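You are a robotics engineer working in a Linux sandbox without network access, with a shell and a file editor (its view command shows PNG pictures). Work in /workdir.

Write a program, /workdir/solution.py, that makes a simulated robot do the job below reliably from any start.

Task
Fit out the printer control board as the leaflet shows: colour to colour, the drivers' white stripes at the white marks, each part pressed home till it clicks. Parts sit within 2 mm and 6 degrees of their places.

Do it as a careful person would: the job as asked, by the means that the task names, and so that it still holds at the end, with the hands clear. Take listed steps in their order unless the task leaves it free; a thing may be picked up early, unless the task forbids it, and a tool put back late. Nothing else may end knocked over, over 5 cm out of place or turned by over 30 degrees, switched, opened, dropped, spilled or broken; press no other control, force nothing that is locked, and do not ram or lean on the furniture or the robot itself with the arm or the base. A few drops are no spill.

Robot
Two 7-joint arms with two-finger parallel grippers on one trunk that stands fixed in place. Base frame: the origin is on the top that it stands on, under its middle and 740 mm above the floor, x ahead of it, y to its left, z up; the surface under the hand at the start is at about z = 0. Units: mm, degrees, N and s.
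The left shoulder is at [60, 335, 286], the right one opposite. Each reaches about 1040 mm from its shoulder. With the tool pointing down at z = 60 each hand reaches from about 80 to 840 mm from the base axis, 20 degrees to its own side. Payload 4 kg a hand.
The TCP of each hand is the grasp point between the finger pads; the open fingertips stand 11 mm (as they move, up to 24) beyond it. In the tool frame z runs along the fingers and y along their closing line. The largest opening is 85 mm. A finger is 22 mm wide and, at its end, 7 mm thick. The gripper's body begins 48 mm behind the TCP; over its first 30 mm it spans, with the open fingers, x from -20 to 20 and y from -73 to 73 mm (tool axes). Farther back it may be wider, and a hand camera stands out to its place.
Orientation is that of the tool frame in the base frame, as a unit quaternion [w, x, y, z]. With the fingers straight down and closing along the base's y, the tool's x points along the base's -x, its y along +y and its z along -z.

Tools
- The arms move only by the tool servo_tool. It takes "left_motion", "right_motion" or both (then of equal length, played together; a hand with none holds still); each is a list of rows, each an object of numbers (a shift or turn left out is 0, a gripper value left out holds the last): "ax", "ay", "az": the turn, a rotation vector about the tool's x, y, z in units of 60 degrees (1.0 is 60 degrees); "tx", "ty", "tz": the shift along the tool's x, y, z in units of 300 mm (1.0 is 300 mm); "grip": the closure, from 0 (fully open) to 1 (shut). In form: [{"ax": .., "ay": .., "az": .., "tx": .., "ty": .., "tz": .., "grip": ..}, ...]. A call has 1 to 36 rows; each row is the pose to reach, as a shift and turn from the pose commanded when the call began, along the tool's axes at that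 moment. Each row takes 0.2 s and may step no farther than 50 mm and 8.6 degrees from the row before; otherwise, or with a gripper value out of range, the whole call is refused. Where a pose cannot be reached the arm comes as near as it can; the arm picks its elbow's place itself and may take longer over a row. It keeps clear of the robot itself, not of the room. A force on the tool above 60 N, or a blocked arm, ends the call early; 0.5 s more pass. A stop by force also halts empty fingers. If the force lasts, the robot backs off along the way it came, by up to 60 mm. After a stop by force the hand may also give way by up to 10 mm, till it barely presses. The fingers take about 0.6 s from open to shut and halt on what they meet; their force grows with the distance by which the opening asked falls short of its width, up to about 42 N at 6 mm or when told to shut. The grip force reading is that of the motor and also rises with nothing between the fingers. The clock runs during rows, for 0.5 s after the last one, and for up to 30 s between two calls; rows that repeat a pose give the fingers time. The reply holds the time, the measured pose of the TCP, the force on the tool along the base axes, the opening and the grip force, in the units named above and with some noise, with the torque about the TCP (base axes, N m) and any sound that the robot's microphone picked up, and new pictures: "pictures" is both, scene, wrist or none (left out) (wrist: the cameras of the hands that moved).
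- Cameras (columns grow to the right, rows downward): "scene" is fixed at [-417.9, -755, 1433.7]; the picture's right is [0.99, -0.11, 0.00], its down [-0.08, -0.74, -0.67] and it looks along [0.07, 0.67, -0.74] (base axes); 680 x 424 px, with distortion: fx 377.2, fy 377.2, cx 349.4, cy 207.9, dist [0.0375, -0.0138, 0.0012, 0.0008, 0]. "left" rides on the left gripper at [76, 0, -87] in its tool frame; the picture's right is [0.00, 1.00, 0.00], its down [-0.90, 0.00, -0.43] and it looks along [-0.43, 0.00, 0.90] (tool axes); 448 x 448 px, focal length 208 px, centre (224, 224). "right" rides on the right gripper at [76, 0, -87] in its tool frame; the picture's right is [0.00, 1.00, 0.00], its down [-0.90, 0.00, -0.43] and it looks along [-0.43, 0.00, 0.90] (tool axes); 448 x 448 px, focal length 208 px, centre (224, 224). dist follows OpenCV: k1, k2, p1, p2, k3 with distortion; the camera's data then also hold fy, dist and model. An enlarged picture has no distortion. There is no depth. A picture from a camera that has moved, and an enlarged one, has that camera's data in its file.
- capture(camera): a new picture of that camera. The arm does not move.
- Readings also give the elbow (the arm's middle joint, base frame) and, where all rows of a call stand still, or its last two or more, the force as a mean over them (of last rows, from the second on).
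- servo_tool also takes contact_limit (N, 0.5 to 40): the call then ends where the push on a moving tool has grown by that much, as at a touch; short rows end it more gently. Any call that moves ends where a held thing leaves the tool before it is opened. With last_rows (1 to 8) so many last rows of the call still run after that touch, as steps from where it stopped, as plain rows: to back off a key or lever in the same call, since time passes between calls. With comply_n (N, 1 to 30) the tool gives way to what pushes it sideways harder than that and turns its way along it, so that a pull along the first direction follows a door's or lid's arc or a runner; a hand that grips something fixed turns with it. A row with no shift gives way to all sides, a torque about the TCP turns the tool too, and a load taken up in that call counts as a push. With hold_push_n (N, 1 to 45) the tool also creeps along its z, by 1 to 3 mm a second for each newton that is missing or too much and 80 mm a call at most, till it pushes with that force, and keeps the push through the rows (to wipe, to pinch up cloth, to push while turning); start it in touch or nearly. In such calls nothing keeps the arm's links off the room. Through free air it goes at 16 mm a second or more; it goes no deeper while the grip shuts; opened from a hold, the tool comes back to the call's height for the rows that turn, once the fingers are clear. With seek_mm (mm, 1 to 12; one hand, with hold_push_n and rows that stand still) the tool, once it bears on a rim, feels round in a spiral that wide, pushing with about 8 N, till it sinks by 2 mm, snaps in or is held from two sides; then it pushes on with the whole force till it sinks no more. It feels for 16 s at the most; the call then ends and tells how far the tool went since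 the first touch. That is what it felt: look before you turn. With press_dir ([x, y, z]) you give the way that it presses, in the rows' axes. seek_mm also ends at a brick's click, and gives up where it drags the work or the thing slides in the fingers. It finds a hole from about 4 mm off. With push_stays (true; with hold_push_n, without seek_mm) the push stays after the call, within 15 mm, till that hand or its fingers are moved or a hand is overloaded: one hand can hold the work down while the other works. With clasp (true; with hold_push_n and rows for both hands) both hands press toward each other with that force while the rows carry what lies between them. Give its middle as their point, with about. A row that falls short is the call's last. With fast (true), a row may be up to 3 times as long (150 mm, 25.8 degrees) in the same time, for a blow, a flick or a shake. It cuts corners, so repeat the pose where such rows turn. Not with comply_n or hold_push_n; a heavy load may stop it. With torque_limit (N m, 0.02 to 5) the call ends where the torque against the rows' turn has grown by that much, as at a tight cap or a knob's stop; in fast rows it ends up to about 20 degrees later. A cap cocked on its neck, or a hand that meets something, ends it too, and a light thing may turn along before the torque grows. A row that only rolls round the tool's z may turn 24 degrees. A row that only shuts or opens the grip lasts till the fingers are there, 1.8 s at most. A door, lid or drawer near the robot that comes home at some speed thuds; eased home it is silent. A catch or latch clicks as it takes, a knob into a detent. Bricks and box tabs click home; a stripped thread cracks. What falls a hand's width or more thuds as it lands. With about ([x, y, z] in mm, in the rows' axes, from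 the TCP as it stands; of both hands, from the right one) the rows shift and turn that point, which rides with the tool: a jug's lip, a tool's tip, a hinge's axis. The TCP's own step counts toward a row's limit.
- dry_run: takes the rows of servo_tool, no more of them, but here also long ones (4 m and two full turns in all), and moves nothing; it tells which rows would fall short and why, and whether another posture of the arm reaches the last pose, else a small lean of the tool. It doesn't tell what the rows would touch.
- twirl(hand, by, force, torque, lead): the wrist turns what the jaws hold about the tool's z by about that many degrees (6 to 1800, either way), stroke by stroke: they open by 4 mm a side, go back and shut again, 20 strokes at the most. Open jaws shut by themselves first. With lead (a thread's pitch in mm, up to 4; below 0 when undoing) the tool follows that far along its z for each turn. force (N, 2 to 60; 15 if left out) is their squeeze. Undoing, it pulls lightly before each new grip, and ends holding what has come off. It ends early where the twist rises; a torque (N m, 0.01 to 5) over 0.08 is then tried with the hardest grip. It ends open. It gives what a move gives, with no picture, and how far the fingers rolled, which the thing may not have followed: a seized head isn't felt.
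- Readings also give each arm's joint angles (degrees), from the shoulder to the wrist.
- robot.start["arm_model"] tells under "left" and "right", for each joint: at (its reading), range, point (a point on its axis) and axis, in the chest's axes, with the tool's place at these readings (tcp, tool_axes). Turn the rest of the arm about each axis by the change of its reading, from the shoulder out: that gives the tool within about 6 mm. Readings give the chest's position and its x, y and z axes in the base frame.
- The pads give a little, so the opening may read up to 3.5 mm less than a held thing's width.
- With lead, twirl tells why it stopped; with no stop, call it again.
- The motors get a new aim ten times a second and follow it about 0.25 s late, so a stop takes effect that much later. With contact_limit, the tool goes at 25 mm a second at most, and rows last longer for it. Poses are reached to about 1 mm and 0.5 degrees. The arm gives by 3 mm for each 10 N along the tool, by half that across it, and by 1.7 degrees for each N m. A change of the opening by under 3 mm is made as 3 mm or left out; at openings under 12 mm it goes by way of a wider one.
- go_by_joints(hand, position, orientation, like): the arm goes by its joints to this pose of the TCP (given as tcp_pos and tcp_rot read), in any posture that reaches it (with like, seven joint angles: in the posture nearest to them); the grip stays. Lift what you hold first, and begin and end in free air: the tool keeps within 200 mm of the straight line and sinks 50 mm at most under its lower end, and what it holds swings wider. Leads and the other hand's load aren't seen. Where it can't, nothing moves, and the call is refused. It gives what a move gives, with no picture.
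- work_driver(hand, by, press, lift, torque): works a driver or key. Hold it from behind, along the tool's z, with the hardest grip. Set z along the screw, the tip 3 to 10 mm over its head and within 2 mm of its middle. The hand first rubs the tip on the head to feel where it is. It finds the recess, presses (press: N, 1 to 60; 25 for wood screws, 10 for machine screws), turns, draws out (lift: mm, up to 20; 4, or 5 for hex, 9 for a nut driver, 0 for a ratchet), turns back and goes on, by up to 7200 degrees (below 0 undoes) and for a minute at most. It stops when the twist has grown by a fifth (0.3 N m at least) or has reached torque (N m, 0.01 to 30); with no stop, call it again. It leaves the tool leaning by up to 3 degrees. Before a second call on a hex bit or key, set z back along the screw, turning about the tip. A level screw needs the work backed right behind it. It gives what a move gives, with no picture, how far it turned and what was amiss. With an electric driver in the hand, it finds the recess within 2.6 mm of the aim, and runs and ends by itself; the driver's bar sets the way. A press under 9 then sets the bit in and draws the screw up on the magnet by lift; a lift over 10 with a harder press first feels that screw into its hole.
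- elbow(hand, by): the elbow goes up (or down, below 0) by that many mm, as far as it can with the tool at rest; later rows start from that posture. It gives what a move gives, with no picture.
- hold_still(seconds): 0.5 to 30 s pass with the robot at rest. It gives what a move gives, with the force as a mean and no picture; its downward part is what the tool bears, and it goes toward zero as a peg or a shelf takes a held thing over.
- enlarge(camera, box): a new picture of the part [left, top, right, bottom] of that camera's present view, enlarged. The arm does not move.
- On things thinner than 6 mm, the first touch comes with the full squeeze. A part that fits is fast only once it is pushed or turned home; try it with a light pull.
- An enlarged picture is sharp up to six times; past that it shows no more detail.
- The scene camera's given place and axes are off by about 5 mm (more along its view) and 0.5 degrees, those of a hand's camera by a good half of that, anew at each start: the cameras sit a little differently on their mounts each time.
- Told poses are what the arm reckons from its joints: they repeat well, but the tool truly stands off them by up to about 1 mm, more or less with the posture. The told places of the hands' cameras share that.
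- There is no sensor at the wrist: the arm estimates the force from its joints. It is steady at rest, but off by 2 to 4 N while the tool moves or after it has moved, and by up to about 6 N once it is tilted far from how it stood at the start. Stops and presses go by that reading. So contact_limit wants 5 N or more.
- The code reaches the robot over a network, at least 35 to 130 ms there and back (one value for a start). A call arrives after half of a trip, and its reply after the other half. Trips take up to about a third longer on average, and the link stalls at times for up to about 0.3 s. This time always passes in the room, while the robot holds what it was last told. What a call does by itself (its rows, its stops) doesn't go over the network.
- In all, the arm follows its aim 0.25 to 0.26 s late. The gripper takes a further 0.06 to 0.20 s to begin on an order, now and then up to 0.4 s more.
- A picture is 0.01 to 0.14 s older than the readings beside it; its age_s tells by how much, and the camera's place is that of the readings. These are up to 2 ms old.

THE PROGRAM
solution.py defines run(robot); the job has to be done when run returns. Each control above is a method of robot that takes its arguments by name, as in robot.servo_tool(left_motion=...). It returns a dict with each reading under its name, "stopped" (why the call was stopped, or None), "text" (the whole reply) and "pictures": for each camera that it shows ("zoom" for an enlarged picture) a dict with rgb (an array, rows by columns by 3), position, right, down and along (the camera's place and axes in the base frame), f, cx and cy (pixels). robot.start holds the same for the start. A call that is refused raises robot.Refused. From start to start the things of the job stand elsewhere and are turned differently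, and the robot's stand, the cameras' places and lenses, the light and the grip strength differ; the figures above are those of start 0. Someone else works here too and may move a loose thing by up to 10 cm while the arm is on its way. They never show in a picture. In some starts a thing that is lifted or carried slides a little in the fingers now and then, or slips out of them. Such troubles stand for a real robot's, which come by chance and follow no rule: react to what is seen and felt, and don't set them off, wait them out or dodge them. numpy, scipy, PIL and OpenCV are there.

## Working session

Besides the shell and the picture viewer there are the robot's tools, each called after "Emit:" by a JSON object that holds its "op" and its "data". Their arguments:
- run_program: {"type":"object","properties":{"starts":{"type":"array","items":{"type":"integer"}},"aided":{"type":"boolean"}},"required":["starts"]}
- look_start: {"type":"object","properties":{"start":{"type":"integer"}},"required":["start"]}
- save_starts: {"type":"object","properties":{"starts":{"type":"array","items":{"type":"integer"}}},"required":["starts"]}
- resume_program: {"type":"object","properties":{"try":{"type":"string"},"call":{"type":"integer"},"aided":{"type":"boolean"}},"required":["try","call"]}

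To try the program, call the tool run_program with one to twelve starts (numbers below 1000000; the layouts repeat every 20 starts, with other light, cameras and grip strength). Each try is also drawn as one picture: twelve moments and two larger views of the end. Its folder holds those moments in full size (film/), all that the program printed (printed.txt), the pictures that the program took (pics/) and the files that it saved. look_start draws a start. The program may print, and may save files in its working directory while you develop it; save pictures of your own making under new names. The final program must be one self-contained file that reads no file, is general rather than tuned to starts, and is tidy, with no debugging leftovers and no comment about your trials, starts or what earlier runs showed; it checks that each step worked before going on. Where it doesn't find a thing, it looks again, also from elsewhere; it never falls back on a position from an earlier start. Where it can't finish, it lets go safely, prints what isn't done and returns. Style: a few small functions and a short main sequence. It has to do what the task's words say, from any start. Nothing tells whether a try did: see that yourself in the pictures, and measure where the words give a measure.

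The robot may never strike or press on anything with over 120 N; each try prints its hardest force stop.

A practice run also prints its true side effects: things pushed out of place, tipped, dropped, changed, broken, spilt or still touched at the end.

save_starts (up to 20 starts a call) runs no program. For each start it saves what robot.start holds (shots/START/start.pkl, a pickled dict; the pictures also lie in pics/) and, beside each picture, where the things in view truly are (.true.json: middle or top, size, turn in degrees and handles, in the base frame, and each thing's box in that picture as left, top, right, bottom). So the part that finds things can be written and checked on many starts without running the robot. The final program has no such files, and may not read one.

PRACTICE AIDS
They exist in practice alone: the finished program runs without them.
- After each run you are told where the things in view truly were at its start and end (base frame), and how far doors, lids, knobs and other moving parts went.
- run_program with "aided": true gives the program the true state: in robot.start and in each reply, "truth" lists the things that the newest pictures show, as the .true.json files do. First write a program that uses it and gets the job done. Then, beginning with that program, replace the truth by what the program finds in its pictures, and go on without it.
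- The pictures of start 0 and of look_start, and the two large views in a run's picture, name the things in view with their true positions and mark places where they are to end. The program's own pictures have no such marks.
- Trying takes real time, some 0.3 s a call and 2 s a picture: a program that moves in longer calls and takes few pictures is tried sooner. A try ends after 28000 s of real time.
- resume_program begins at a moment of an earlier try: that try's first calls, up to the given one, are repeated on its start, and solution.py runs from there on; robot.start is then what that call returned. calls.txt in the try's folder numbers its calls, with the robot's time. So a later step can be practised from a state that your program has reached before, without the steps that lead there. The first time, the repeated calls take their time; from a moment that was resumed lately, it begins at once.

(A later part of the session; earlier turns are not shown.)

```bash
cd /workdir && cat src/a_geom.py src/b_shapes.py src/c_vision.py
```

```text
import contextlib
import functools
import itertools
import re

import cv2
import numpy as np
from scipy.optimize import least_squares
from scipy.spatial import KDTree
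from scipy.spatial.transform import Rotation


# ---------------------------------------------------------------- poses (4 x 4 matrices, mm and degrees)

def pose(at=(0, 0, 0), turn=(0, 0, 0)):
    """A pose from a place and a rotation vector."""
    T = np.eye(4)
    T[:3, :3] = cv2.Rodrigues(np.radians(np.array(turn, float)))[0]
    T[:3, 3] = at
    return T


def turn_of(T):
    return Rotation.from_matrix(T[:3, :3]).as_rotvec(degrees=True)


def inv(T):
    out = np.eye(4)
    out[:3, :3] = T[:3, :3].T
    out[:3, 3] = -T[:3, :3].T @ T[:3, 3]
    return out


def apply(T, points):
    return np.asarray(points, float) @ T[:3, :3].T + T[:3, 3]


def shifted(T, by):
    return pose(by) @ T


def gap(A, B):
    """Distance and angle between two poses."""
    return np.linalg.norm(A[:3, 3] - B[:3, 3]), np.linalg.norm(turn_of(inv(A) @ B))


def wrap(angle):
    return (angle + 180) % 360 - 180


def unit(v):
    return v / np.maximum(np.linalg.norm(v, axis=-1, keepdims=True), 1e-9)


# ---------------------------------------------------------------- shapes of the things

UP = np.array([0, 0, 1.0])


class Shape:
    """A body as boxes, with points along the edges that a camera can see of it."""

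    def __init__(self, spacing=0.8):
        self.spacing = spacing
        self.boxes = np.zeros((0, 2, 3))
        self.edges = np.zeros((0, 13))  # point, tangent, the two faces' normals, rounding
        self.skins = []  # corners, normal (of a flat patch), whether it has the part's colour

    def line(self, a, b, n1, n2, radius=0.0):
        length = np.linalg.norm(b - a)
        count = int(np.clip(round(length / self.spacing) - 1, 1, 40))
        s = (np.arange(count)[:, None] + 1) / (count + 1)
        rest = np.r_[(b - a) / length, n1, n2, radius]
        self.edges = np.vstack([self.edges, np.c_[a + s * (b - a), np.tile(rest, (count, 1))]])

    def box(self, x, y, z, size, coloured=False, radius=0.0, edges="all"):
        """A box with its middle at x, y, from z upward; edges: 'all', 'upper', 'top' or None."""
        half = np.array(size, float) / 2
        mid = np.array([x, y, z + half[2]])
        self.boxes = np.concatenate([self.boxes, [[mid - half, mid + half]]])
        if coloured is not None:
            self.skins.append((corners(self.boxes[-1:]), None, coloured))
        E = np.eye(3)
        for (i, j, k), sj, sk in itertools.product(((0, 1, 2), (1, 2, 0), (2, 0, 1)), (-1, 1), (-1, 1)):
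            n1, n2 = sj * E[j], sk * E[k]
            if edges and (n1 + n2)[2] >= {"all": -1, "upper": 0, "top": 1}[edges]:
                at = mid + (n1 + n2) * (half - radius)
                self.line(at - E[i] * (half - radius), at + E[i] * (half - radius), n1, n2, radius)

    def patch(self, mid, size, normal=UP, coloured=False):
        """A rectangle of another colour on a face."""
        mid, normal = np.array(mid, float), np.array(normal, float)
        u, v = (np.eye(3)[i] * size[k] / 2 for k, i in enumerate(np.flatnonzero(normal == 0)))
        ring = [mid - u - v, mid + u - v, mid + u + v, mid - u + v]
        self.skins.append((np.array(ring), normal, coloured))
        for a, b in zip(ring, ring[1:] + ring[:1]):
            self.line(a, b, normal, normal)

    def circle(self, x, y, z, r):
        """A disc of another colour on a top face."""
        a = np.linspace(0, 2 * np.pi, int(2 * np.pi * r / self.spacing), endpoint=False)
        out, up = np.c_[np.cos(a), np.sin(a), 0 * a], np.tile(UP, (len(a), 1))
        self.skins.append((out * r + [x, y, z], UP, False))
        self.edges = np.vstack([self.edges, np.c_[out * r + [x, y, z], np.cross(up, out), up, up, 0 * a]])


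def corners(boxes):
    return boxes[:, list(itertools.product((0, 1), repeat=3)), np.arange(3)].reshape(-1, 3)


def driver_shape(colour):
    s = Shape()
    for x in (-6.35, 6.35):
        s.box(x, 0, 6, (2.54, 20.32, 2.5))
        for i in range(8):
            s.box(x, (i - 3.5) * 2.54, 0, (0.8, 0.8, 6), coloured=None)
    s.box(0, 0, 8.5, (15.24, 20.32, 1.6), True, 0.1)
    s.patch((0, 8.45, 10.12), (14.6, 3))
    s.patch((0, -2, 10.12), (8.1, 8.1), coloured=colour == "yellow")  # the gold pad
    return s


def heatsink_shape():
    s = Shape(1.0)
    s.box(0, 0, 0, (13, 13, 2), None)
    for x, y in itertools.product((-5.5, -1.83, 1.83, 5.5), repeat=2):
        s.box(x, y, 2, (2, 2, 10), None, edges="upper" if max(abs(x), abs(y)) > 5 else "top")
    s.skins.append((corners(np.array([[(-6.3, -6.3, 0), (6.3, 6.3, 11.5)]])), None, True))
    return s


def fuse_shape():
    s = Shape(0.6)
    for y in (-4.65, 4.65):
        s.box(0, y, 0, (0.8, 5.2, 6.5))
    s.box(0, 0, 6.5, (5, 19, 12.5), True, 0.5)
    return s


def block_shape(poles):
    s = Shape()
    s.box(0, 0, 0, (5.08 * poles, 7, 8.5), True, 0.6)
    s.box(0, 0, 8, (5.08 * poles, 13, 12), True, 0.4)
    for x in (np.arange(poles) - (poles - 1) / 2) * 5.08:
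        s.circle(x, 0, 20.2, 1.9)
        s.patch((x, -6.7, 14), (3.2, 4), (0, -1, 0))
    return s


def radio_shape():
    s = Shape()
    s.box(0, 0, 0, (10, 3, 6.5), edges=None)
    s.box(0, 0, 6.5, (12, 6, 2.5), edges=None)
    s.box(0, 0, 9, (18, 24, 1.6), True, 0.2)
    s.box(0, 0, 10.6, (15, 16, 3.2), False, 0.3, "upper")
    return s


def fan_shape():
    s = Shape(1.5)
    s.box(0, 0, 0, (88, 44, 12), True)
    for side in (-1, 1):
        s.patch((side * 22, 0, 12.02), (39, 39))
        s.patch((side * 22, 0, -0.02), (39, 39), -UP)
        s.box(side * 53, 0, 0, (18, 14, 5), True, edges="top")
        s.box(side * 70, 0, 0, (12.5, 12.5, 7.9), None, edges=None)
        s.circle(side * 70, 0, 8, 8.7)
        ring = s.skins.pop()[0]
        s.skins.append((np.vstack([ring, ring * [1, 1, 0]]), None, True))
        s.circle(side * 70, 0, 8.02, 3.9)
    return s


PCB, RIM, HOLDER = 14.6, 23.05, 16.5
DRIVER_PLACES = {"red": -42, "green": -14, "blue": 14, "yellow": 42}
SOCKETS = [(colour, x + d, 28, (4.7, 22.9), (2.7, 20.9)) for colour, x in DRIVER_PLACES.items() for d in (-6.35, 6.35)] + [
    ("green", -64, -30, (25, 11.7), (22.5, 9.15)), ("orange", -28, -30, (19.9, 11.7), (17.4, 9.15)),
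    ("red", 4, -30, (6.9, 20.7), (3.1, 16.9)), ("blue", 30, -30, (6.9, 20.7), (3.1, 16.9)),
    (None, 64, -30, (14.3, 7.3), (12.1, 5.1))]


def board_shape():
    s = Shape(2.0)
    s.box(0, 0, 0, (220, 150, 8), None, edges=None)
    s.box(0, 0, 8, (170, 110, PCB - 8), None, edges="top")
    for colour, x, y, outer, mouth in SOCKETS:
        s.box(x, y, PCB, (*outer, RIM - PCB), colour, edges="upper")
        s.patch((x, y, RIM), mouth, coloured=colour)
    for x in DRIVER_PLACES.values():
        s.patch((x, 43.5, PCB), (16.1, 3.1))
        s.box(x, 7, PCB, (5, 5, 6.3), None, edges=None)
        s.circle(x, 7, 21, 2.65)
    for side in (-1, 1):
        s.box(side * 70, 28, PCB, (13, 13, 25.8), None, edges=None)
        s.box(side * 70, 28, 40.6, (6.5, 6.5, 9.9), None, edges=None)
        s.circle(side * 70, 28, 40.55, 6.6)
        s.circle(side * 70, 28, 50.55, 2.5)
        s.circle(side * 80, 50, 16.5, 2.5)
        s.circle(side * 80, -50, 16.5, 2.5)
    s.box(-72, -4, PCB, (12, 12, 6.9), None, edges="upper")
    s.box(79, -4, PCB, (12, 9, 3.25), None, edges="top")
    s.box(0, -7, PCB, (14, 14, 1.3), None, edges="top")
    return s


def tray_shape(holders):
    """A wooden parts board with its black holders."""
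    s = Shape(3.0)
    s.box(0, 0, 0, (170, 220, 8), edges="top")
    for x, y, size in holders:
        s.box(x, y, 8, (*size, HOLDER - 8), edges="top")
    return s


BOARD = board_shape()
TRAYS = [tray_shape([(x, y, (8, 17)) for x in (-40, 40) for y in (-75, -25)]),
         tray_shape([(60, -70, (8.1, 22)), (20, -70, (8.1, 22)), (-45, -75, (27.5, 14.2)), (-45, -20, (22.4, 14.2)), (40, -18, (17.2, 10.2))])]
SIDES = [(0, 0, 0), (180, 0, 0), (90, 0, 0), (-90, 0, 0), (0, 90, 0), (0, -90, 0)]


class Part:
    """A part: its shape, its seat on the board, and where it is believed to be."""

    def __init__(self, colour, kind, shape, seat, travel, body, axes, turns, rests):
        self.name, self.colour, self.kind, self.shape = f"{colour} {kind}", colour, kind, shape
        self.seat = pose(seat)
        self.travel = travel  # from the mouth of its socket to home
        self.body = np.array([(-body[0] / 2, -body[1] / 2, body[2]), (body[0] / 2, body[1] / 2, body[3])])  # where it is gripped
        self.axes = axes  # along which the fingers may close on it, the better first
        self.turns = [pose(turn=(0, 0, a)) for a in range(0, 360, 360 // turns)]  # turns that leave it the same
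        self.rests = [pose(turn=turn) for turn in rests]  # the ways it can lie
        points = corners(shape.boxes)
        self.middle = (points.min(0) + points.max(0)) / 2
        self.radius = np.linalg.norm(points - self.middle, axis=1).max()
        self.top = points[:, 2].max()
        self.T, self.last_seen = None, None  # its pose while it lies loose; where to look for it first
        self.inserted = self.done = False
        self.proud = self.presses = 0  # how high it stands over home; how often it has been pressed
        self.failed_grasps = []

    def centre(self):
        return apply(self.T, self.middle)

    def lose(self, near):
        self.T, self.last_seen, self.inserted, self.done = None, np.r_[near[:2], 12], False, False


def leaflet_parts():
    """The parts in the order of the leaflet's steps."""
    drivers = [Part(c, "driver", driver_shape(c), (x, 28, RIM - 6), 6, (15.24, 20.32, 6, 10.1), (1, 0), 1, SIDES)
               for c, x in DRIVER_PLACES.items()]
    heatsinks = [Part(c, "heatsink", heatsink_shape(), (x, 27, RIM + 4.1), 0, (13, 13, 0, 12), (1, 0), 4, SIDES[:3])
                 for c, x in DRIVER_PLACES.items()]
    fuses = [Part(c, "fuse", fuse_shape(), (x, -30, RIM - 6.5), 6.5, (5, 19, 6.5, 19), (1, 0), 2, SIDES[:3] + SIDES[4:5])
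             for c, x in (("red", 4), ("blue", 30))]
    blocks = [Part(c, "terminal block", block_shape(poles), (x, -30, RIM - 8), 8, (5.08 * poles, 13, 8, 20), (0, 1), 1, SIDES)
              for c, x, poles in (("green", -64, 4), ("orange", -28, 3))]
    radio = Part("purple", "radio module", radio_shape(), (64, -30, RIM - 6.5), 6.5, (18, 24, 6.5, 10.6), (1, 0), 2,
                 SIDES[:2] + [(41, 0, 0), (0, 66, 0)])
    fan = Part("teal", "fan bridge", fan_shape(), (0, 28, 40.6), 10, (88, 44, 0, 12), (1,), 2, SIDES[:1])
    return drivers + heatsinks + fuses + blocks + [radio, fan]


# ---------------------------------------------------------------- pictures

# hue range and least saturation, once the table is made grey
COLOURS = {"red": (-18, 9, 0.25), "orange": (10, 27, 0.58), "wood": (22, 42, 0.25), "yellow": (41, 66, 0.35),
           "green": (78, 150, 0.2), "teal": (161, 195, 0.28), "blue": (200, 238, 0.25), "purple": (246, 300, 0.2)}


def table_white(rgb):
    """The colour of the grey table: the commonest pale colour in a wide picture."""
    pixels = cv2.blur(np.asarray(rgb, np.float32), (5, 5))[::3, ::3].reshape(-1, 3)
    pixels = pixels[(pixels.min(1) > 50) & (pixels.min(1) > 0.65 * pixels.max(1))]
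    tint = pixels / pixels.mean(1, keepdims=True)
    white = np.median(tint, axis=0)
    for width in (0.08, 0.04, 0.03):
        white = np.average(tint, axis=0, weights=np.exp(-((tint - white) ** 2).sum(1) / width ** 2) + 1e-9)
    return white


def hidden(points, eye, boxes, slack=0.1):
    """Which points do the boxes hide from the eye (all in the boxes' frame)?"""
    ray = eye - points
    ray = np.where(np.abs(ray) < 1e-6, 1e-6, ray)[:, None]
    a, b = (boxes[:, 0] + slack - points[:, None]) / ray, (boxes[:, 1] - slack - points[:, None]) / ray
    near, far = np.minimum(a, b).max(2), np.maximum(a, b).min(2)
    return ((near < far) & (far > 0) & (near < 1)).any(1)


class View:
    """A picture with its camera's pose T, and the bodies that stand in the way."""

    def __init__(self, picture, T, white, blockers=()):
        self.rgb, self.T, self.blockers = np.asarray(picture["rgb"]), T, list(blockers)
        self.white = white
        self.f, self.c = picture["f"], np.array([picture["cx"], picture["cy"]]) - 0.5
        self.soft = cv2.GaussianBlur(self.rgb.astype(np.float32), (0, 0), 0.8)
        self.hsv = cv2.cvtColor(self.soft / white.astype(np.float32), cv2.COLOR_RGB2HSV)

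    def project(self, points):
        p = (points - self.T[:3, 3]) @ self.T[:3, :3]
        return self.c + self.f * p[..., :2] / np.maximum(p[..., 2:], 1)

    def ray(self, uv):
        return unit(np.insert((np.asarray(uv) - self.c) / self.f, 2, 1, axis=-1) @ self.T[:3, :3].T)

    def on_plane(self, uv, z):
        ray = self.ray(uv)
        return self.T[:3, 3] + ray * (z - self.T[2, 3]) / np.minimum(ray[..., 2:], -0.05)

    def pixel_size(self, point):
        return (point - self.T[:3, 3]) @ self.T[:3, 2] / self.f

    def inside(self, uv, margin=0):
        return ((uv >= margin) & (uv <= np.array(self.rgb.shape[1::-1]) - 1 - margin)).all(-1)

    def shows(self, points):
        seen = self.inside(self.project(points), 4)
        for boxes, B in self.blockers:
            seen &= ~hidden(apply(inv(B), points), apply(inv(B), self.T[:3, 3]), boxes)
        return seen

    def mask(self, colour):
        """From 0 to 1, how surely each pixel has this colour."""
        low, high, saturation = COLOURS[colour]
        hue, sat, value = cv2.split(self.hsv)
        within = (high - low) / 2 - np.abs(wrap(hue - (low + high) / 2))
        strength = sat * value - (24 if colour == "wood" else 12)
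        return np.clip(np.minimum.reduce([within / 4, (sat - saturation) / 0.12, strength / 6]) + 0.5, 0, 1)

    def clear(self):
        """1 where the hand's own fingers are not in the way."""
        v, u = np.mgrid[4:self.rgb.shape[0]:8, 4:self.rgb.shape[1]:8]
        boxes, B = self.blockers[0]
        eye, far = self.T[:3, 3], self.T[:3, 3] + 200 * self.ray(np.c_[u.ravel(), v.ravel()])
        free = ~hidden(apply(inv(B), far), apply(inv(B), eye), boxes, slack=-4)
        return cv2.resize(free.reshape(u.shape).astype(np.float32), self.rgb.shape[1::-1], interpolation=cv2.INTER_NEAREST)

    def ridges(self):
        """The pixels that lie on edges, and their weights."""
        gx, gy = (cv2.Sobel(self.soft, -1, *d) / 4 for d in ((1, 0), (0, 1)))
        v, u = np.nonzero(cv2.Canny((4 * gx).astype(np.int16), (4 * gy).astype(np.int16), 12, 24, L2gradient=True))
        return np.c_[u, v], np.clip((np.hypot(gx[v, u], gy[v, u]).max(1) - 3) / 8, 0, 1)

    def from_above(self, image, centre, half, step, z):
        """The image laid on the level z: rows run along the base's x, columns along its y."""
        x, y = np.mgrid[-half:half:step, -half:half:step]
        return sample(image, self.project(np.stack([x + centre[0], y + centre[1], 0 * x + z], -1)), cv2.BORDER_CONSTANT)

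    def outline(self, shape, T):
        """The edge points of a shape that show in this view: body points, pixels, normals in the picture."""
        eye = apply(inv(T), self.T[:3, 3])
        core, tangent, n1, n2, radius = np.split(shape.edges, [3, 6, 9, 12], axis=1)
        ray = unit(eye - core)
        f1, f2 = (ray * n1).sum(1), (ray * n2).sum(1)
        side = unit(np.cross(ray, tangent))
        side *= np.sign((side * (n1 + n2)).sum(1))[:, None]
        points = core + radius * np.where((np.minimum(f1, f2) > 0)[:, None], unit(n1 + n2), side)
        keep = np.flatnonzero((np.maximum(f1, f2) > 0.05) & self.shows(apply(T, points)))
        keep = keep[~hidden((core + radius * (n1 + n2))[keep], eye, shape.boxes)]
        uv = self.project(apply(T, points[keep]))
        along = self.project(apply(T, points[keep] + 0.1 * tangent[keep])) - uv
        return points[keep], uv, unit(along)[:, ::-1] * [1, -1]

    def find_edges(self, uv, normal, reach):
        """For each edge point, how far along its normal the picture has an edge, and a weight."""
        if not len(uv):
            return np.zeros(0), np.zeros(0)
        s = np.arange(-2 * reach - 3, 2 * reach + 4) / 2
        line = uv[:, None] + s[:, None] * normal[:, None]
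        along = normal[:, None, ::-1] * [1.2, -1.2]
        colour = sum(sample(self.soft, line + k * along) for k in (-1, 0, 1)) / 3
        step, s = np.linalg.norm(colour[:, 2:] - colour[:, :-2], axis=2), s[2:-2]
        peak = (step[:, 1:-1] >= step[:, :-2]) & (step[:, 1:-1] >= step[:, 2:])
        k = np.argmax(peak * np.sqrt(step[:, 1:-1]) * np.exp(-0.5 * (s / reach) ** 2), axis=1)
        a, b, c = (step[np.arange(len(k)), k + d] for d in range(3))
        offset = s[k] + np.clip(0.25 * (a - c) / np.minimum(a - 2 * b + c, -1e-3), -0.25, 0.25)
        return offset, peak.any(1) * np.clip((b - 2) / 6, 0, 1)

    def paint(self, shape, T, origin=0, scale=1, size=None, colour=True):
        """Where a shape would show this colour (True: a part's own; "any": any at all)."""
        canvas = np.zeros(size or self.rgb.shape[:2], np.uint8)
        eye = apply(inv(T), self.T[:3, 3])
        layers = [(np.abs(eye[2] - ring[:, 2].mean()) if normal is None else -1, i) for i, (ring, normal, _) in enumerate(shape.skins)
                  if normal is None or (eye - ring[0]) @ normal > 0]
        for _, i in sorted(layers, reverse=True):
            ring, _, paint = shape.skins[i]
            uv = np.round((self.project(apply(T, ring)) - origin) * scale * 16).astype(np.int32)
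            cv2.fillConvexPoly(canvas, cv2.convexHull(uv), int(colour in ("any", paint)), cv2.LINE_8, 4)
        return canvas


def sample(image, uv, border=cv2.BORDER_REPLICATE):
    uv = uv.astype(np.float32)
    return cv2.remap(image, uv[..., 0], uv[..., 1], cv2.INTER_LINEAR, borderMode=border)


def nudged(T, x, pivot, axes=np.eye(3)):
    """The pose T, shifted by x[:3] and turned by x[3:] about the pivot, along the given axes."""
    return pose(pivot + axes @ x[:3], axes @ x[3:]) @ pose(-pivot) @ T


def fit(shape, T, views, spread, prior=None, axes=np.eye(3), reaches=(5, 3, 2, 2)):
    """Refine a pose by the shape's edges; spread tells how far it may lie from the prior (3 shifts, 3 turns)."""
    prior = T if prior is None else prior
    middle = shape.edges[:, :3].mean(0)
    pivot = apply(prior, middle)
    x = np.r_[axes.T @ (apply(T, middle) - pivot), axes.T @ turn_of(T @ inv(prior))]
    for reach in reaches:
        found = []
        for view in views:
            points, uv, normal = view.outline(shape, nudged(prior, x, pivot, axes))
            offset, weight = view.find_edges(uv, normal, reach)
            found.append((view, points, uv + offset[:, None] * normal, normal, weight))

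        def misses(x):
            T = nudged(prior, x, pivot, axes)
            return np.concatenate([((view.project(apply(T, p)) - uv) * n).sum(1) for view, p, uv, n, _ in found])

        slope = np.stack([misses(x + 0.01 * e) - misses(x) for e in np.eye(6)], 1) / 0.01
        stiffness = np.diag(4 / np.square(spread, dtype=float))
        for _ in range(4):
            miss = misses(x)
            weight = np.concatenate([f[4] for f in found]) / (1 + (miss / (0.3 * reach)) ** 2) ** 2
            x = x - np.linalg.solve(slope.T * weight @ slope + stiffness, slope.T @ (weight * miss) + stiffness @ x)
    return nudged(prior, x, pivot, axes)


def edge_match(shape, T, views):
    """The share of the shape's visible edge points that lie on edges of the pictures."""
    hits = []
    for view in views:
        offset, weight = view.find_edges(*view.outline(shape, T)[1:], 3)
        hits.append(weight * np.exp(-0.5 * (offset / 0.8) ** 2))
    hits = np.concatenate(hits)
    return hits.sum() / (len(hits) + 5)


def edges_explained(shape, T, views):
    """The share of the pictures' edges within the shape's outline that the shape accounts for."""
    hits = total = 0
    for view in views:
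        uv, weight = view.ridges
        within = cv2.dilate(view.paint(shape, T, colour="any"), np.ones((5, 5)))[uv[:, 1], uv[:, 0]] * view.clear[uv[:, 1], uv[:, 0]]
        _, at, normal = view.outline(shape, T)
        if len(at):
            distance, nearest = KDTree(at).query(uv[within > 0])
            off = np.abs(((uv[within > 0] - at[nearest]) * normal[nearest]).sum(1))
            hits += weight[within > 0] @ ((off < 1.8) & (distance < 2 + shape.spacing / view.pixel_size(T[:3, 3])))
        total += weight @ within
    return hits / (total + 5)


def search(shape, T, view, span, turns=(0,), axis=UP, depths=(0,)):
    """The pose whose edges match best: within span mm across the view, among the turns about the axis and the depths."""
    pivot = apply(T, shape.edges[:, :3].mean(0))
    size = view.pixel_size(pivot)
    gx, gy = (cv2.Sobel(view.soft, -1, *d) / 4 for d in ((1, 0), (0, 1)))
    pad = int(span / size) + 2
    maps = [np.linalg.norm(gx * np.cos(a) + gy * np.sin(a), axis=2) for a in np.arange(12) * np.pi / 12]
    maps = np.array([cv2.GaussianBlur(np.pad(np.sqrt(np.minimum(m, 50)), pad + 1), (0, 0), 0.8) for m in maps])
    du, dv = np.mgrid[-pad:pad + 1:1 + pad // 25, -pad:pad + 1:1 + pad // 25].reshape(2, -1)
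    best = (0, T)
    for turn, depth in itertools.product(turns, depths):
        tried = nudged(T, np.r_[depth * unit(pivot - view.T[:3, 3]), axis * turn], pivot)
        _, uv, normal = view.outline(shape, tried)
        every = slice(None, None, 1 + len(uv) // 500)
        u, v = np.round(uv[every].T).astype(int) + pad + 1
        way = np.round(np.arctan2(normal[every, 1], normal[every, 0]) * 12 / np.pi).astype(int) % 12
        score = maps[way, v + dv[:, None], u + du[:, None]].sum(1) / (len(u) + 5)
        k = np.argmax(score)
        if score[k] > best[0]:
            best = (score[k], shifted(tried, view.T[:3, :2] @ [du[k], dv[k]] * size))
    return best[1]
```

```bash
cd /workdir && cat dev/dbg.py dev/dbg2.py dev/dbg3.py dev/load.py dev/ed.py dev/t_plan.py dev/sum.py dev/mkcase.py; ls runs
```

```text
import json, pickle, time, builtins
np.set_printoptions(precision=2,suppress=True,linewidth=170)
_log=open('log.txt','w')
def log(*a): builtins.print(*a,file=_log,flush=True)
_n=[0]
def save(name,v,*things):
    _n[0]+=1; name=f'{_n[0]:03d}_'+name.replace(' ','_')
    pickle.dump(dict(v.__dict__,soft=None,hsv=None,clear=None,ridges=None,extra=LAST.pop('extra',None),things=[T for s,T in things]),open(name+'.pkl','wb'))
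    im=cv2.resize(np.ascontiguousarray(v.rgb[:,:,::-1]),None,fx=2,fy=2,interpolation=cv2.INTER_CUBIC)
    for (s,T),c in zip(things,[(255,0,255),(0,255,255),(255,255,0)]*9):
        for u in v.outline(s,T)[1]: cv2.circle(im,tuple(np.round((u*2+.5)*16).astype(int)),18,c,-1,cv2.LINE_AA,4)
    cv2.imwrite(name+'.jpg',im); return name
_play=Arm.play
def play(self,poses,opening=None,**o):
    ok=_play(self,poses,opening,**o)
    if not ok and not o: log('PLAY FAILED',self.side,station(poses[-1]),station(self.tool),self.joints,self.force)
    return ok
Arm.play=play
_sw=Arm.swing
def sw(self,*a):
    j=self.joints; ok=_sw(self,*a); log('  swing',self.side,np.array(a).round(),ok,j.round()); return ok
Arm.swing=sw
_rd=Arm.read; ELB={}; LAST={}
def rd(self,reply):
    _rd(self,reply); ELB.setdefault(self.side,[]).append(np.r_[self.elbow,self.joints,self.tool[:3,3]]); LAST['t']=reply['t']
    if reply.get('stopped') and 'as much as was asked' not in str(reply['stopped']): log('    STOPPED',reply['stopped'],'t',reply['t'])
    if reply.get('heard'): log('    HEARD',reply['heard'],'t',reply['t'])
Arm.read=rd
def elbows():
    for k,v in ELB.items(): log('elbow',k,np.min(v,0)[:10].round(),np.max(v,0)[:10].round())
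def _sb(self,*a): Exception.__init__(self,*a); log('SETBACK',*a,'t',LAST['t'])
Setback.__init__=_sb
def state(bench): return dict(board=bench.board,trays=[(TRAYS.index(s),T) for s,T in bench.trays],scenery=bench.scenery,parts={p.name:p.T for p in bench.parts},mounts=[a.mount for a in bench.arms],sags=[a.sag for a in bench.arms])
_id=identify
def identify(bench,stations,centre,reach,turns,enough):
    miss=bench.missing(); t=time.time()
    if turns is resting_turns:
        _n[0]+=1; pickle.dump(dict(state(bench),centre=centre,stations=[[dict(v.__dict__,soft=None,hsv=None,clear=None,ridges=None) for v in s] for s in stations]),open(f'{_n[0]:03d}_look.pkl','wb'))
    _id(bench,stations,centre,reach,turns,enough)
    log('identify',turns.__name__,centre.round(),[len(s) for s in stations],'%.0fs'%(time.time()-t))
    for p in miss:
        if p.T is not None: log('    found',p.name,p.centre().round(1),'up',p.T[2,:3],'yaw %.0f'%np.degrees(np.arctan2(p.T[1,0],p.T[0,0])))
_rec=recognise
def recognise(part,point,*a):
    r=_rec(part,point,*a)
    if r[0]>.45: log('      try',part.name,point.round(),'%.2f'%r[0])
    return r
_fr=feel_rim
def feel_rim(b,a): s=_fr(b,a); log('sag',a.side,'%.2f'%s,(inv(MOUNT)@a.mount)[:3,3]); return s
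_sib=sight_board
def sight_board(b,a,*k): r=_sib(b,a,*k); log('  sight',a.side,'%.2f'%r[1],station(b.board@DOWN)[:4]); return r


def _wrap(name, before=None, after=None):
    f=globals()[name]
    def g(*a,**k):
        s=before(*a,**k) if before else None
        r=f(*a,**k)
        if after: after(r,s,*a,**k)
        return r
    globals()[name]=g
def off(A,B): D=inv(A)@B; return np.r_[D[:3,3],turn_of(D)].round(1)+0
def show(g): return f"{g.arm.side:5} {'final' if g.final else 'REST '} cost {g.cost:.2f} axis {g.axis} open+{g.opening-g.width:.0f} touch {int(g.touch)} start {station(g.start@g.G).round()[:6]+0} goal {station(g.goal@g.G).round()[:6]+0}"
T0=time.time()
def _fp(b,p): LAST['part']=p; log('==',p.name,'t',LAST['t'],'real %.0f'%(time.time()-T0)); pickle.dump(state(b),open(f"state_{b.parts.index(p):02d}.pkl",'wb'))
_wrap('fit_part',_fp)
_wrap('plan',lambda *a: time.time(),lambda r,s,b,p: log(' plan',show(r),'%.0fs'%(time.time()-s)))
def _loc(r,s,b,p,T,v,span): log('  locate',save('loc '+p.name,v,(p.shape,r[0]),(BOARD,b.board),*b.trays),off(T,r[0]),'match %.2f like %.2f'%(r[1],b.likeness(p,r[0],v)),'twin %.2f'%b.likeness(p,r[0]@pose(turn=(0,0,180)),v) if len(p.turns)==1 else '')
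_wrap('locate',None,_loc)
_wrap('track_trays',lambda b,v: list(b.trays),lambda r,s,b,v: [log('  tray',off(x[1],y[1])[[0,1,5]]) for x,y in zip(s,b.trays) if x[1] is not y[1]])
_wrap('lower',None,lambda r,s,arm,T,*a: log('  lower %.1f'%r,(arm.tool-T)[:2,3].round(1),'stop' if arm.reply['stopped'] else ''))
_wrap('pick',None,lambda r,s,b,g: log('  picked w %.1f of %.1f'%(g.arm.width,g.width)))
def _th(r,s,arm,v):
    p=arm.grasp.part; log('  held',(apply(arm.held,p.middle)-apply(s,p.middle)).round(1)+0,turn_of(arm.held@inv(s)).round(1)+0,'match %.2f'%edge_match(p.shape,arm.tool@arm.held,[v]),'w',arm.width); LAST['held']=(p.shape,arm.tool@arm.held); LAST['extra']=dict(name=p.name,tool=arm.tool,prior=s,width=arm.grasp.width,mount=arm.mount)
_wrap('track_held',lambda arm,v: arm.held,_th)
def _tb(r,s,b,v,span):
    n=save('aim',v,(BOARD,b.board),LAST.pop('held')) if 'held' in LAST else ''
    log('  board',n,r,off(s,b.board)[[0,1,2,5]],'match %.2f'%edge_match(BOARD,b.board,[v]))
_wrap('track_board',lambda b,v,s: b.board,_tb)
def _pu(r,s,b,arm,rest,limit,depth):
    p=LAST["part"]
    h=(arm.tool@arm.held)[2,3]-p.seat[2,3] if arm.grasp else arm.tool[2,3]-p.seat[2,3]-p.top-tip_length(0)
    log('  push',limit,'from %.1f'%(h+s[0]-arm.tool[2,3]),s[1].round(),'to %.1f'%h,(arm.force-rest).round(),'clicked' if b.clicked() else '','w',arm.width)
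_wrap('push',lambda b,arm,rest,*a: (arm.tool[2,3],arm.force-rest),_pu)
_wrap('wrong_way_round',None,lambda r,s,b,p,T,v: len(p.turns)==1 and p.inserted and log('  way round',save('way '+p.name,v,(p.shape,T)),r,'%.2f %.2f'%(b.likeness(p,T,v),b.likeness(p,T@pose(turn=(0,0,180)),v))))
_adv=advance
def advance(b,p):
    try: _adv(b,p)
    except b.robot.Refused as e: log('REFUSED',e); raise
_run=run
def run(robot):
    try: _run(robot)
    finally:
        elbows(); log('END t',LAST['t'],'real %.0f'%(time.time()-T0))
        L=open('log.txt').read(); print('setbacks',L.count('SETBACK'),'refused',L.count('REFUSED'),'snaps',L.count('snap'),'gave up',L.count('GAVE UP'),L.splitlines()[-1])


cv2.setNumThreads(1)
TRUTH={}; CUR={}
def tname(p): return {'driver':p.colour+' stepper driver','heatsink':p.colour+' heat sink','radio module':'radio module','fan bridge':'fan bridge'}.get(p.kind,p.name)
class Proxy:
    def __init__(s,r): s.r=r; s.start=r.start; s.Refused=r.Refused; s.note(r.start); s.spent={}
    def note(s,reply):
        for t in reply.get('truth') or []:
            t=dict({'yaw':0,'tilt':0},**t); o=TRUTH.get(t['name']); c=np.array(t['centre'])
            if o and t['name']!=CUR.get('name') and (np.abs(c-o['centre']).max()>2.5 or (abs(wrap(t['yaw']-o['yaw']))>4 and t['tilt']<45)):
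                log('    MOVED',t['name'],o['centre'],o['yaw'],o['tilt'],'->',t['centre'],t['yaw'],t['tilt'],'t',o['t'],reply.get('t'))
            TRUTH[t['name']]=dict(t,t=reply.get('t'))
    def __getattr__(s,k):
        f=getattr(s.r,k)
        def g(**a):
            t=time.time(); r=f(**a); e=s.spent.setdefault(k,[0,0]); e[0]+=1; e[1]+=time.time()-t; s.note(r); return r
        return g
def terr(p,T,frame=np.eye(4)):
    t=TRUTH.get(tname(p))
    return '' if not t else f"TRUE {((np.array(t['centre'])-apply(T,p.middle))@frame[:3,:3]).round(1)+0} yaw {t['yaw']:.0f} tilt {t['tilt']}/{np.degrees(np.arccos(np.clip(T[2,2],-1,1))):.0f}"
def _th3(r,s,arm,v):
    p=arm.grasp.part
    if TRUTH: log('       ',terr(p,arm.tool@arm.held,arm.tool)); LAST['extra']['truth']=TRUTH.get(tname(p))
_wrap('track_held',None,_th3)
_wrap('locate',None,lambda r,s,b,p,*a: TRUTH and log('       ',terr(p,r[0])))
_fit3=fit_part; _adv3=advance
def advance(b,p):
    CUR['n']+=1
    if CUR['n']>10 or time.time()-T0>6000: raise KeyError
    _adv3(b,p)
def fit_part(b,p):
    CUR.update(name=tname(p),n=0)
    try: _fit3(b,p)
    except (Setback,KeyError): log('GAVE UP',p.name)
_run3=run
def run(robot):
    robot=Proxy(robot)
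    try: _run3(robot)
    finally: log('spent',{k:(v[0],round(v[1])) for k,v in robot.spent.items()},'cpu %.0f'%time.process_time(),'rss',__import__('resource').getrusage(0).ru_maxrss//1024)
import glob as _g
for _f in sorted(_g.glob('/workdir/src/[a-z]_*.py')): exec(compile(open(_f).read(),_f,'exec'))
import pickle,json,time,sys,glob
np.set_printoptions(precision=2,suppress=True,linewidth=170)
class Rb: pass
def fake(s):
    r=Rb(); r.start=pickle.load(open(f'/workdir/shots/{s}/start.pkl','rb')); return r
def truth(s): return {t['name']:t for c in ('left','right','scene') for t in json.load(open(f'/workdir/shots/{s}/pics/000_{c}.true.json'))['things']}
def overlay(v,*things,scale=2):
    im=cv2.resize(np.ascontiguousarray(v.rgb[:,:,::-1]),None,fx=scale,fy=scale,interpolation=cv2.INTER_CUBIC)
    for (s,T),c in zip(things,[(255,0,255),(0,255,255),(255,255,0)]*9):
        for u in v.outline(s,T)[1]: cv2.circle(im,tuple(np.round(((u+.5)*scale-.5)*16).astype(int)),16,c,-1,cv2.LINE_AA,4)
    return im
def old(name,X=np.eye(4)):
    p=json.load(open(name+'.json')); p['rgb']=cv2.imread(name+'.png')[:,:,::-1]
    t=np.array(p['tool']); t[:3,:3]=Rotation.from_matrix(np.array([p[k] for k in('right','down','along')]).T).as_matrix()@MOUNT[:3,:3].T
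    v=View(p,t@MOUNT@X,np.ones(3),[(hand_boxes(p['width'])[:9],t)]); v.tool=t; return v
def pk(name,white=np.ones(3)):
    d=pickle.load(open(name,'rb')); v=View(dict(rgb=d['rgb'],f=d['f'],cx=d['c'][0]+.5,cy=d['c'][1]+.5),d['T'],d.get('white',white),d['blockers']); v.things=d['things']; v.extra=d.get('extra'); return v
def mkview(d):
    return View(dict(rgb=d['rgb'],f=d['f'],cx=d['c'][0]+.5,cy=d['c'][1]+.5),d['T'],d['white'],d['blockers'])
def load_state(f,s=None):
    d=pickle.load(open(f,'rb')); s=int(f.split('_start')[1].split('/')[0])%20
    b=Bench(fake(s)); b.board=d['board']; b.trays=[(TRAYS[i],T) for i,T in d['trays']]; b.scenery=d['scenery']
    for p in b.parts: p.T=d['parts'][p.name]
    b.P={p.name:p for p in b.parts}; b.d=d
    if 'stations' in d: b.stations=[[mkview(v) for v in s] for s in d['stations']]
    return b
def sub(p,*pairs):
    p='/workdir/src/'+p if '/' not in p else p
    s=open(p).read()
    for a,b in pairs:
        assert a in s,(p,a)
        s=s.replace(a,b)
    open(p,'w').write(s)
def cut(p,a,b,new):
    p='/workdir/src/'+p if '/' not in p else p
    s=open(p).read(); i=s.index(a); j=s.index(b,i) if b else len(s); open(p,'w').write(s[:i]+new+s[j:])
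exec(open('dev/load.py').read())
def show(g): return f"{g.arm.side:5} {'final' if g.final else 'REST '} cost {g.cost:.2f} axis {g.axis} open+{g.opening-g.width:.0f} touch {int(g.touch)} start {station(g.start@g.G).round()[:6]+0} goal {station(g.goal@g.G).round()[:6]+0}"
if __name__=='__main__':
  for f in sys.argv[2:]:
    b=load_state(f); print(f)
    for p in b.parts:
        if p.T is None: print(p.name,'missing'); continue
        if re.search(sys.argv[1],p.name):
          for leg in range(3):
            t=time.time()
            try: g=plan(b,p)
            except Setback as e: print(e,'%.0fs'%(time.time()-t)); break
            print(f' {p.name[:16]:16}',show(g),'%.0fs'%(time.time()-t))
            for a in b.arms: a.parked=a is not g.arm
            if g.final: break
            p.T=g.goal
        p.inserted=True
# usage: sum.py runprefix : one block per start with the events that matter
import sys,glob,re
for f in sorted(glob.glob(f'/workdir/runs/{sys.argv[1]}*/log.txt'),key=lambda f:int(f.split('_start')[1].split('/')[0])):
    L=open(f).read().splitlines(); print('#####',f.split('/')[-2]); part='survey'; last=None
    for l in L:
        if l.startswith('=='): part=l[3:].split(' t ')[0]
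        m=re.match(r'\s+TRUE \[(.*?)\].*tilt (\d+)/(\d+)',l)
        big=m and (max(abs(float(x)) for x in m.group(1).split())>2.2 or abs(int(m.group(2))-int(m.group(3)))>5)
        if big or re.search('SETBACK|GAVE|REFUSED|STOPPED|END|spent|thud|pop|PLAY',l) or ('MOVED' in l and not (last and 'MOVED' in last)):
            print(f'  {part[:14]:14}|',('held ' if big and 'held' in last else '')+l.strip()[:150 if 'spent' not in l else 0]+(l[-18:] if 'spent' in l else ''))
        last=l
# usage: mkcase.py regex statefile... ; writes dev/case.py which skips the survey and fits only matching parts
import sys,pickle,base64,re
D={}
for f in sys.argv[2:]:
    d=pickle.load(open(f,'rb')); run=f.rsplit('/',1)[0]
    if 'sags' not in d:
        L=open(run+'/log.txt').read(); d['sags']=[float(re.search('sag %s (\S+)'%s,L).group(1)) for s in('left','right')]
    s=int(run.split('_start')[1]); st=pickle.load(open(f'shots/{s%20}/start.pkl','rb'))
    import json; d['key']=json.load(open(run+'/pics/000_left.json')); D[s]=d
open('dev/case.py','w').write(f'''

import base64
CASES=pickle.loads(base64.b64decode({base64.b64encode(pickle.dumps(D))!r}))
def survey(bench):
    lens=bench.arms[0].lens
    d=min(CASES.values(),key=lambda d: abs(d['key']['f']-lens['f'])+np.abs(np.array(d['key']['position'])-lens['position']).sum())
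    bench.board=d['board']; bench.trays=[(TRAYS[i],T) for i,T in d['trays']]; bench.scenery=d['scenery']
    for a,m,s in zip(bench.arms,d['mounts'],d['sags']): a.mount,a.sag=m,s; a.aim=a.tool=shifted(a.tool,-s*UP)
    for p in bench.parts: p.T=d['parts'][p.name]
_fit_part=fit_part
def fit_part(b,p):
    if re.search({sys.argv[1]!r},p.name): _fit_part(b,p)
''')
002_start1
003_start1
004_start1
005_start1
006_start1
007_start1
008_start1
009_start1
010_start1
011_start1
012_start1
013_start0
013_start13
013_start3
014_start12
014_start13
014_start3
014_start7
015_start20
015_start21
016_start21
017_start21
018_start21
019_start0
019_start13
019_start2
019_start3
019_start4
019_start5
019_start7
019_start9
020_start0
020_start16
020_start2
020_start3
020_start4
020_start5
020_start7
020_start9
```

```bash
cd /workdir && python3 dev/sum.py 020 | grep -v "PLAY FAILED" | awk '!s[substr($0,1,70)]++' | cut -c1-170
```

```text
##### 020_start0
  red fuse      | MOVED blue fuse [236.0, -335.0, 10.0] 34.0 90 -> [234.0, -346.0, 10.0] -176.0 90 t 622.9 624.1
  blue fuse     | TRUE [-2.6 -7.   0.5] yaw -107 tilt 90/90
  blue fuse     | SETBACK the blue fuse is not where it was t 665.3
  blue fuse     | MOVED green terminal block [263.0, -237.0, 14.0] -44.0 90 -> [266.0, -239.0, 14.0] -44.0 90 t 718.6 720.4
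  blue fuse     | held TRUE [-1.5  0.1  2.7] yaw -89 tilt 1/0
  blue fuse     | held TRUE [-1.6  0.1  2.6] yaw -88 tilt 0/0
  blue fuse     | held TRUE [-2.6  0.1  2.5] yaw -89 tilt 0/0
  green terminal| TRUE [-4.  -3.1  0.5] yaw -44 tilt 90/90
  green terminal| SETBACK the green terminal block is not where it was t 816.9
  orange termina| TRUE [-1.3 -5.5  0.5] yaw 88 tilt 90/90
  orange termina| SETBACK the orange terminal block is not where it was t 953.1
  teal fan bridg| END t 1158.3 real 1854
  teal fan bridg| )} cpu 214 rss 413
##### 020_start2
  red fuse      | held TRUE [-1.   0.7  2.3] yaw 32 tilt 0/1
  teal fan bridg| END t 1166.8 real 1917
  teal fan bridg| )} cpu 153 rss 423
##### 020_start3
  yellow driver | HEARD pop t 419.7
  red heatsink  | TRUE [ 0.4 -2.9  1.6] yaw 178 tilt 0/0
  red fuse      | SETBACK there is no way to take the red fuse t 630.5
  red fuse      | GAVE UP red fuse
  blue fuse     | MOVED red fuse [212.0, -449.0, 10.0] -68.0 90 -> [216.0, -458.0, 10.0] 45.0 90 t 680.1 681.7
  orange termina| TRUE [ 0.6 -2.6  0.5] yaw -79 tilt 90/90
  orange termina| MOVED driver parts board [298.0, 9.0, 7.0] -91.0 0 -> [302.0, 9.0, 7.0] -90.0 0 t 938.9 940.1
  teal fan bridg| END t 1134.1 real 1896
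  teal fan bridg| )} cpu 232 rss 418
##### 020_start4
  red fuse      | MOVED blue fuse [323.0, -355.0, 10.0] 43.0 90 -> [317.0, -355.0, 10.0] 119.0 90 t 639.0 640.2
  green terminal| MOVED orange terminal block [261.0, -291.0, 15.0] 20.0 90 -> [264.0, -291.0, 15.0] 20.0 90 t 807.3 808.4
  green terminal| TRUE [ 0.8 -1.3 -3.6] yaw -167 tilt 0/0
  purple radio m| TRUE [-0.3  1.2 -0.9] yaw 52 tilt 39/0
  purple radio m| SETBACK the purple radio module is not where it was t 921.6
  teal fan bridg| END t 1080.9 real 1775
  teal fan bridg| )} cpu 128 rss 418
##### 020_start5
  red driver    | SETBACK the fingers have no room at the place of the red driver t 220.5
  green driver  | HEARD pop t 345.3
  blue driver   | SETBACK the fingers have no room at the place of the blue driver t 389.1
  blue driver   | TRUE [-0.1  1.6 -2.9] yaw -90 tilt 0/0
  red fuse      | SETBACK there is no way to take the red fuse t 779.2
  blue fuse     | held TRUE [ 1.8 -0.3  3.2] yaw 89 tilt 5/0
  blue fuse     | held TRUE [2.  0.3 3.4] yaw 89 tilt 5/1
  blue fuse     | TRUE [  2.6 -15.6  -9.3] yaw 5 tilt 90/0
  blue fuse     | SETBACK the blue fuse is not in its place t 861.6
  green terminal| MOVED red fuse [286.0, -177.0, 10.0] 35.0 90 -> [288.0, -172.0, 11.0] -160.0 90 t 961.6 962.7
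  green terminal| held TRUE [-0.1  0.3  3.5] yaw -91 tilt 1/0
  green terminal| held TRUE [-0.1 -0.3  3.4] yaw -91 tilt 1/2
  orange termina| TRUE [1.5 2.4 0.5] yaw -121 tilt 90/90
  orange termina| MOVED fan bridge [400.0, -180.0, 14.0] -101.0 0 -> [403.0, -180.0, 14.0] -102.0 0 t 1100.8 1102.0
  orange termina| TRUE [-1.4  3.1  1.5] yaw -152 tilt 90/90
  teal fan bridg| END t 1339.5 real 2186
  teal fan bridg| )} cpu 286 rss 408
##### 020_start7
  blue heatsink | TRUE [-0.7  0.3 -0.5] yaw -27 tilt 0/90
  blue heatsink | TRUE [ 0.   0.1 -0.5] yaw -90 tilt 0/90
  blue heatsink | held TRUE [0.1 0.3 0.5] yaw -40 tilt 90/0
  blue heatsink | held TRUE [0.1 0.3 0.3] yaw 15 tilt 90/0
  blue heatsink | TRUE [ 1.7 -0.6  1. ] yaw 97 tilt 90/0
  blue heatsink | TRUE [-3.9  1.2  0.3] yaw 79 tilt 90/0
  blue heatsink | SETBACK the blue heatsink is not in its place t 667.9
  blue heatsink | TRUE [-1.7 -0.7 -2.3] yaw 79 tilt 90/90
  yellow heatsin| SETBACK the fingers missed the yellow heatsink t 824.9
  yellow heatsin| TRUE [55.3 -3.6  0. ] yaw -101 tilt 0/0
  yellow heatsin| SETBACK the yellow heatsink is not where it was t 832.4
  green terminal| MOVED driver parts board [305.0, -40.0, 7.0] -87.0 0 -> [310.0, -41.0, 7.0] -87.0 0 t 1081.9 1083.2
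  purple radio m| SETBACK the purple radio module does not go in t 1323.7
  purple radio m| MOVED fan bridge [383.0, -571.0, 14.0] 91.0 0 -> [391.0, -566.0, 14.0] 92.0 0 t 1351.9 1353.0
  purple radio m| held TRUE [-0.3  0.5  0.7] yaw -170 tilt 6/0
  purple radio m| held TRUE [-0.5  0.8  0.4] yaw -170 tilt 6/0
  teal fan bridg| SETBACK there is no way to take the teal fan bridge t 1409.3
  teal fan bridg| GAVE UP teal fan bridge
  teal fan bridg| END t 1426.8 real 2302
  teal fan bridg| )} cpu 236 rss 413
##### 020_start9
  blue heatsink | SETBACK the fingers missed the blue heatsink t 545.3
  blue heatsink | TRUE [-73.3 -31.8   0. ] yaw -42 tilt 0/0
  blue heatsink | SETBACK the blue heatsink is not where it was t 553.3
  blue fuse     | held TRUE [-0.1  0.2  0.5] yaw -166 tilt 6/0
  orange termina| STOPPED stopped in row 3 (right hand): the held thing left the tool; the commanded pose is now the measured one t 912.8
  orange termina| SETBACK the orange terminal block slipped out t 917.1
  orange termina| TRUE [ 4.8  6.5 -0.6] yaw 58 tilt 90/90
  teal fan bridg| END t 1251.0 real 1954
  teal fan bridg| )} cpu 194 rss 413
##### 020_start16
  red fuse      | SETBACK there is no way to take the red fuse t 650.2
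  blue fuse     | MOVED green terminal block [233.0, -450.0, 19.0] -90.0 0 -> [233.0, -453.0, 19.0] -90.0 0 t 700.6 701.6
  green terminal| SETBACK the fingers missed the green terminal block t 776.5
  teal fan bridg| END t 1012.4 real 1735
  teal fan bridg| )} cpu 160 rss 428
```

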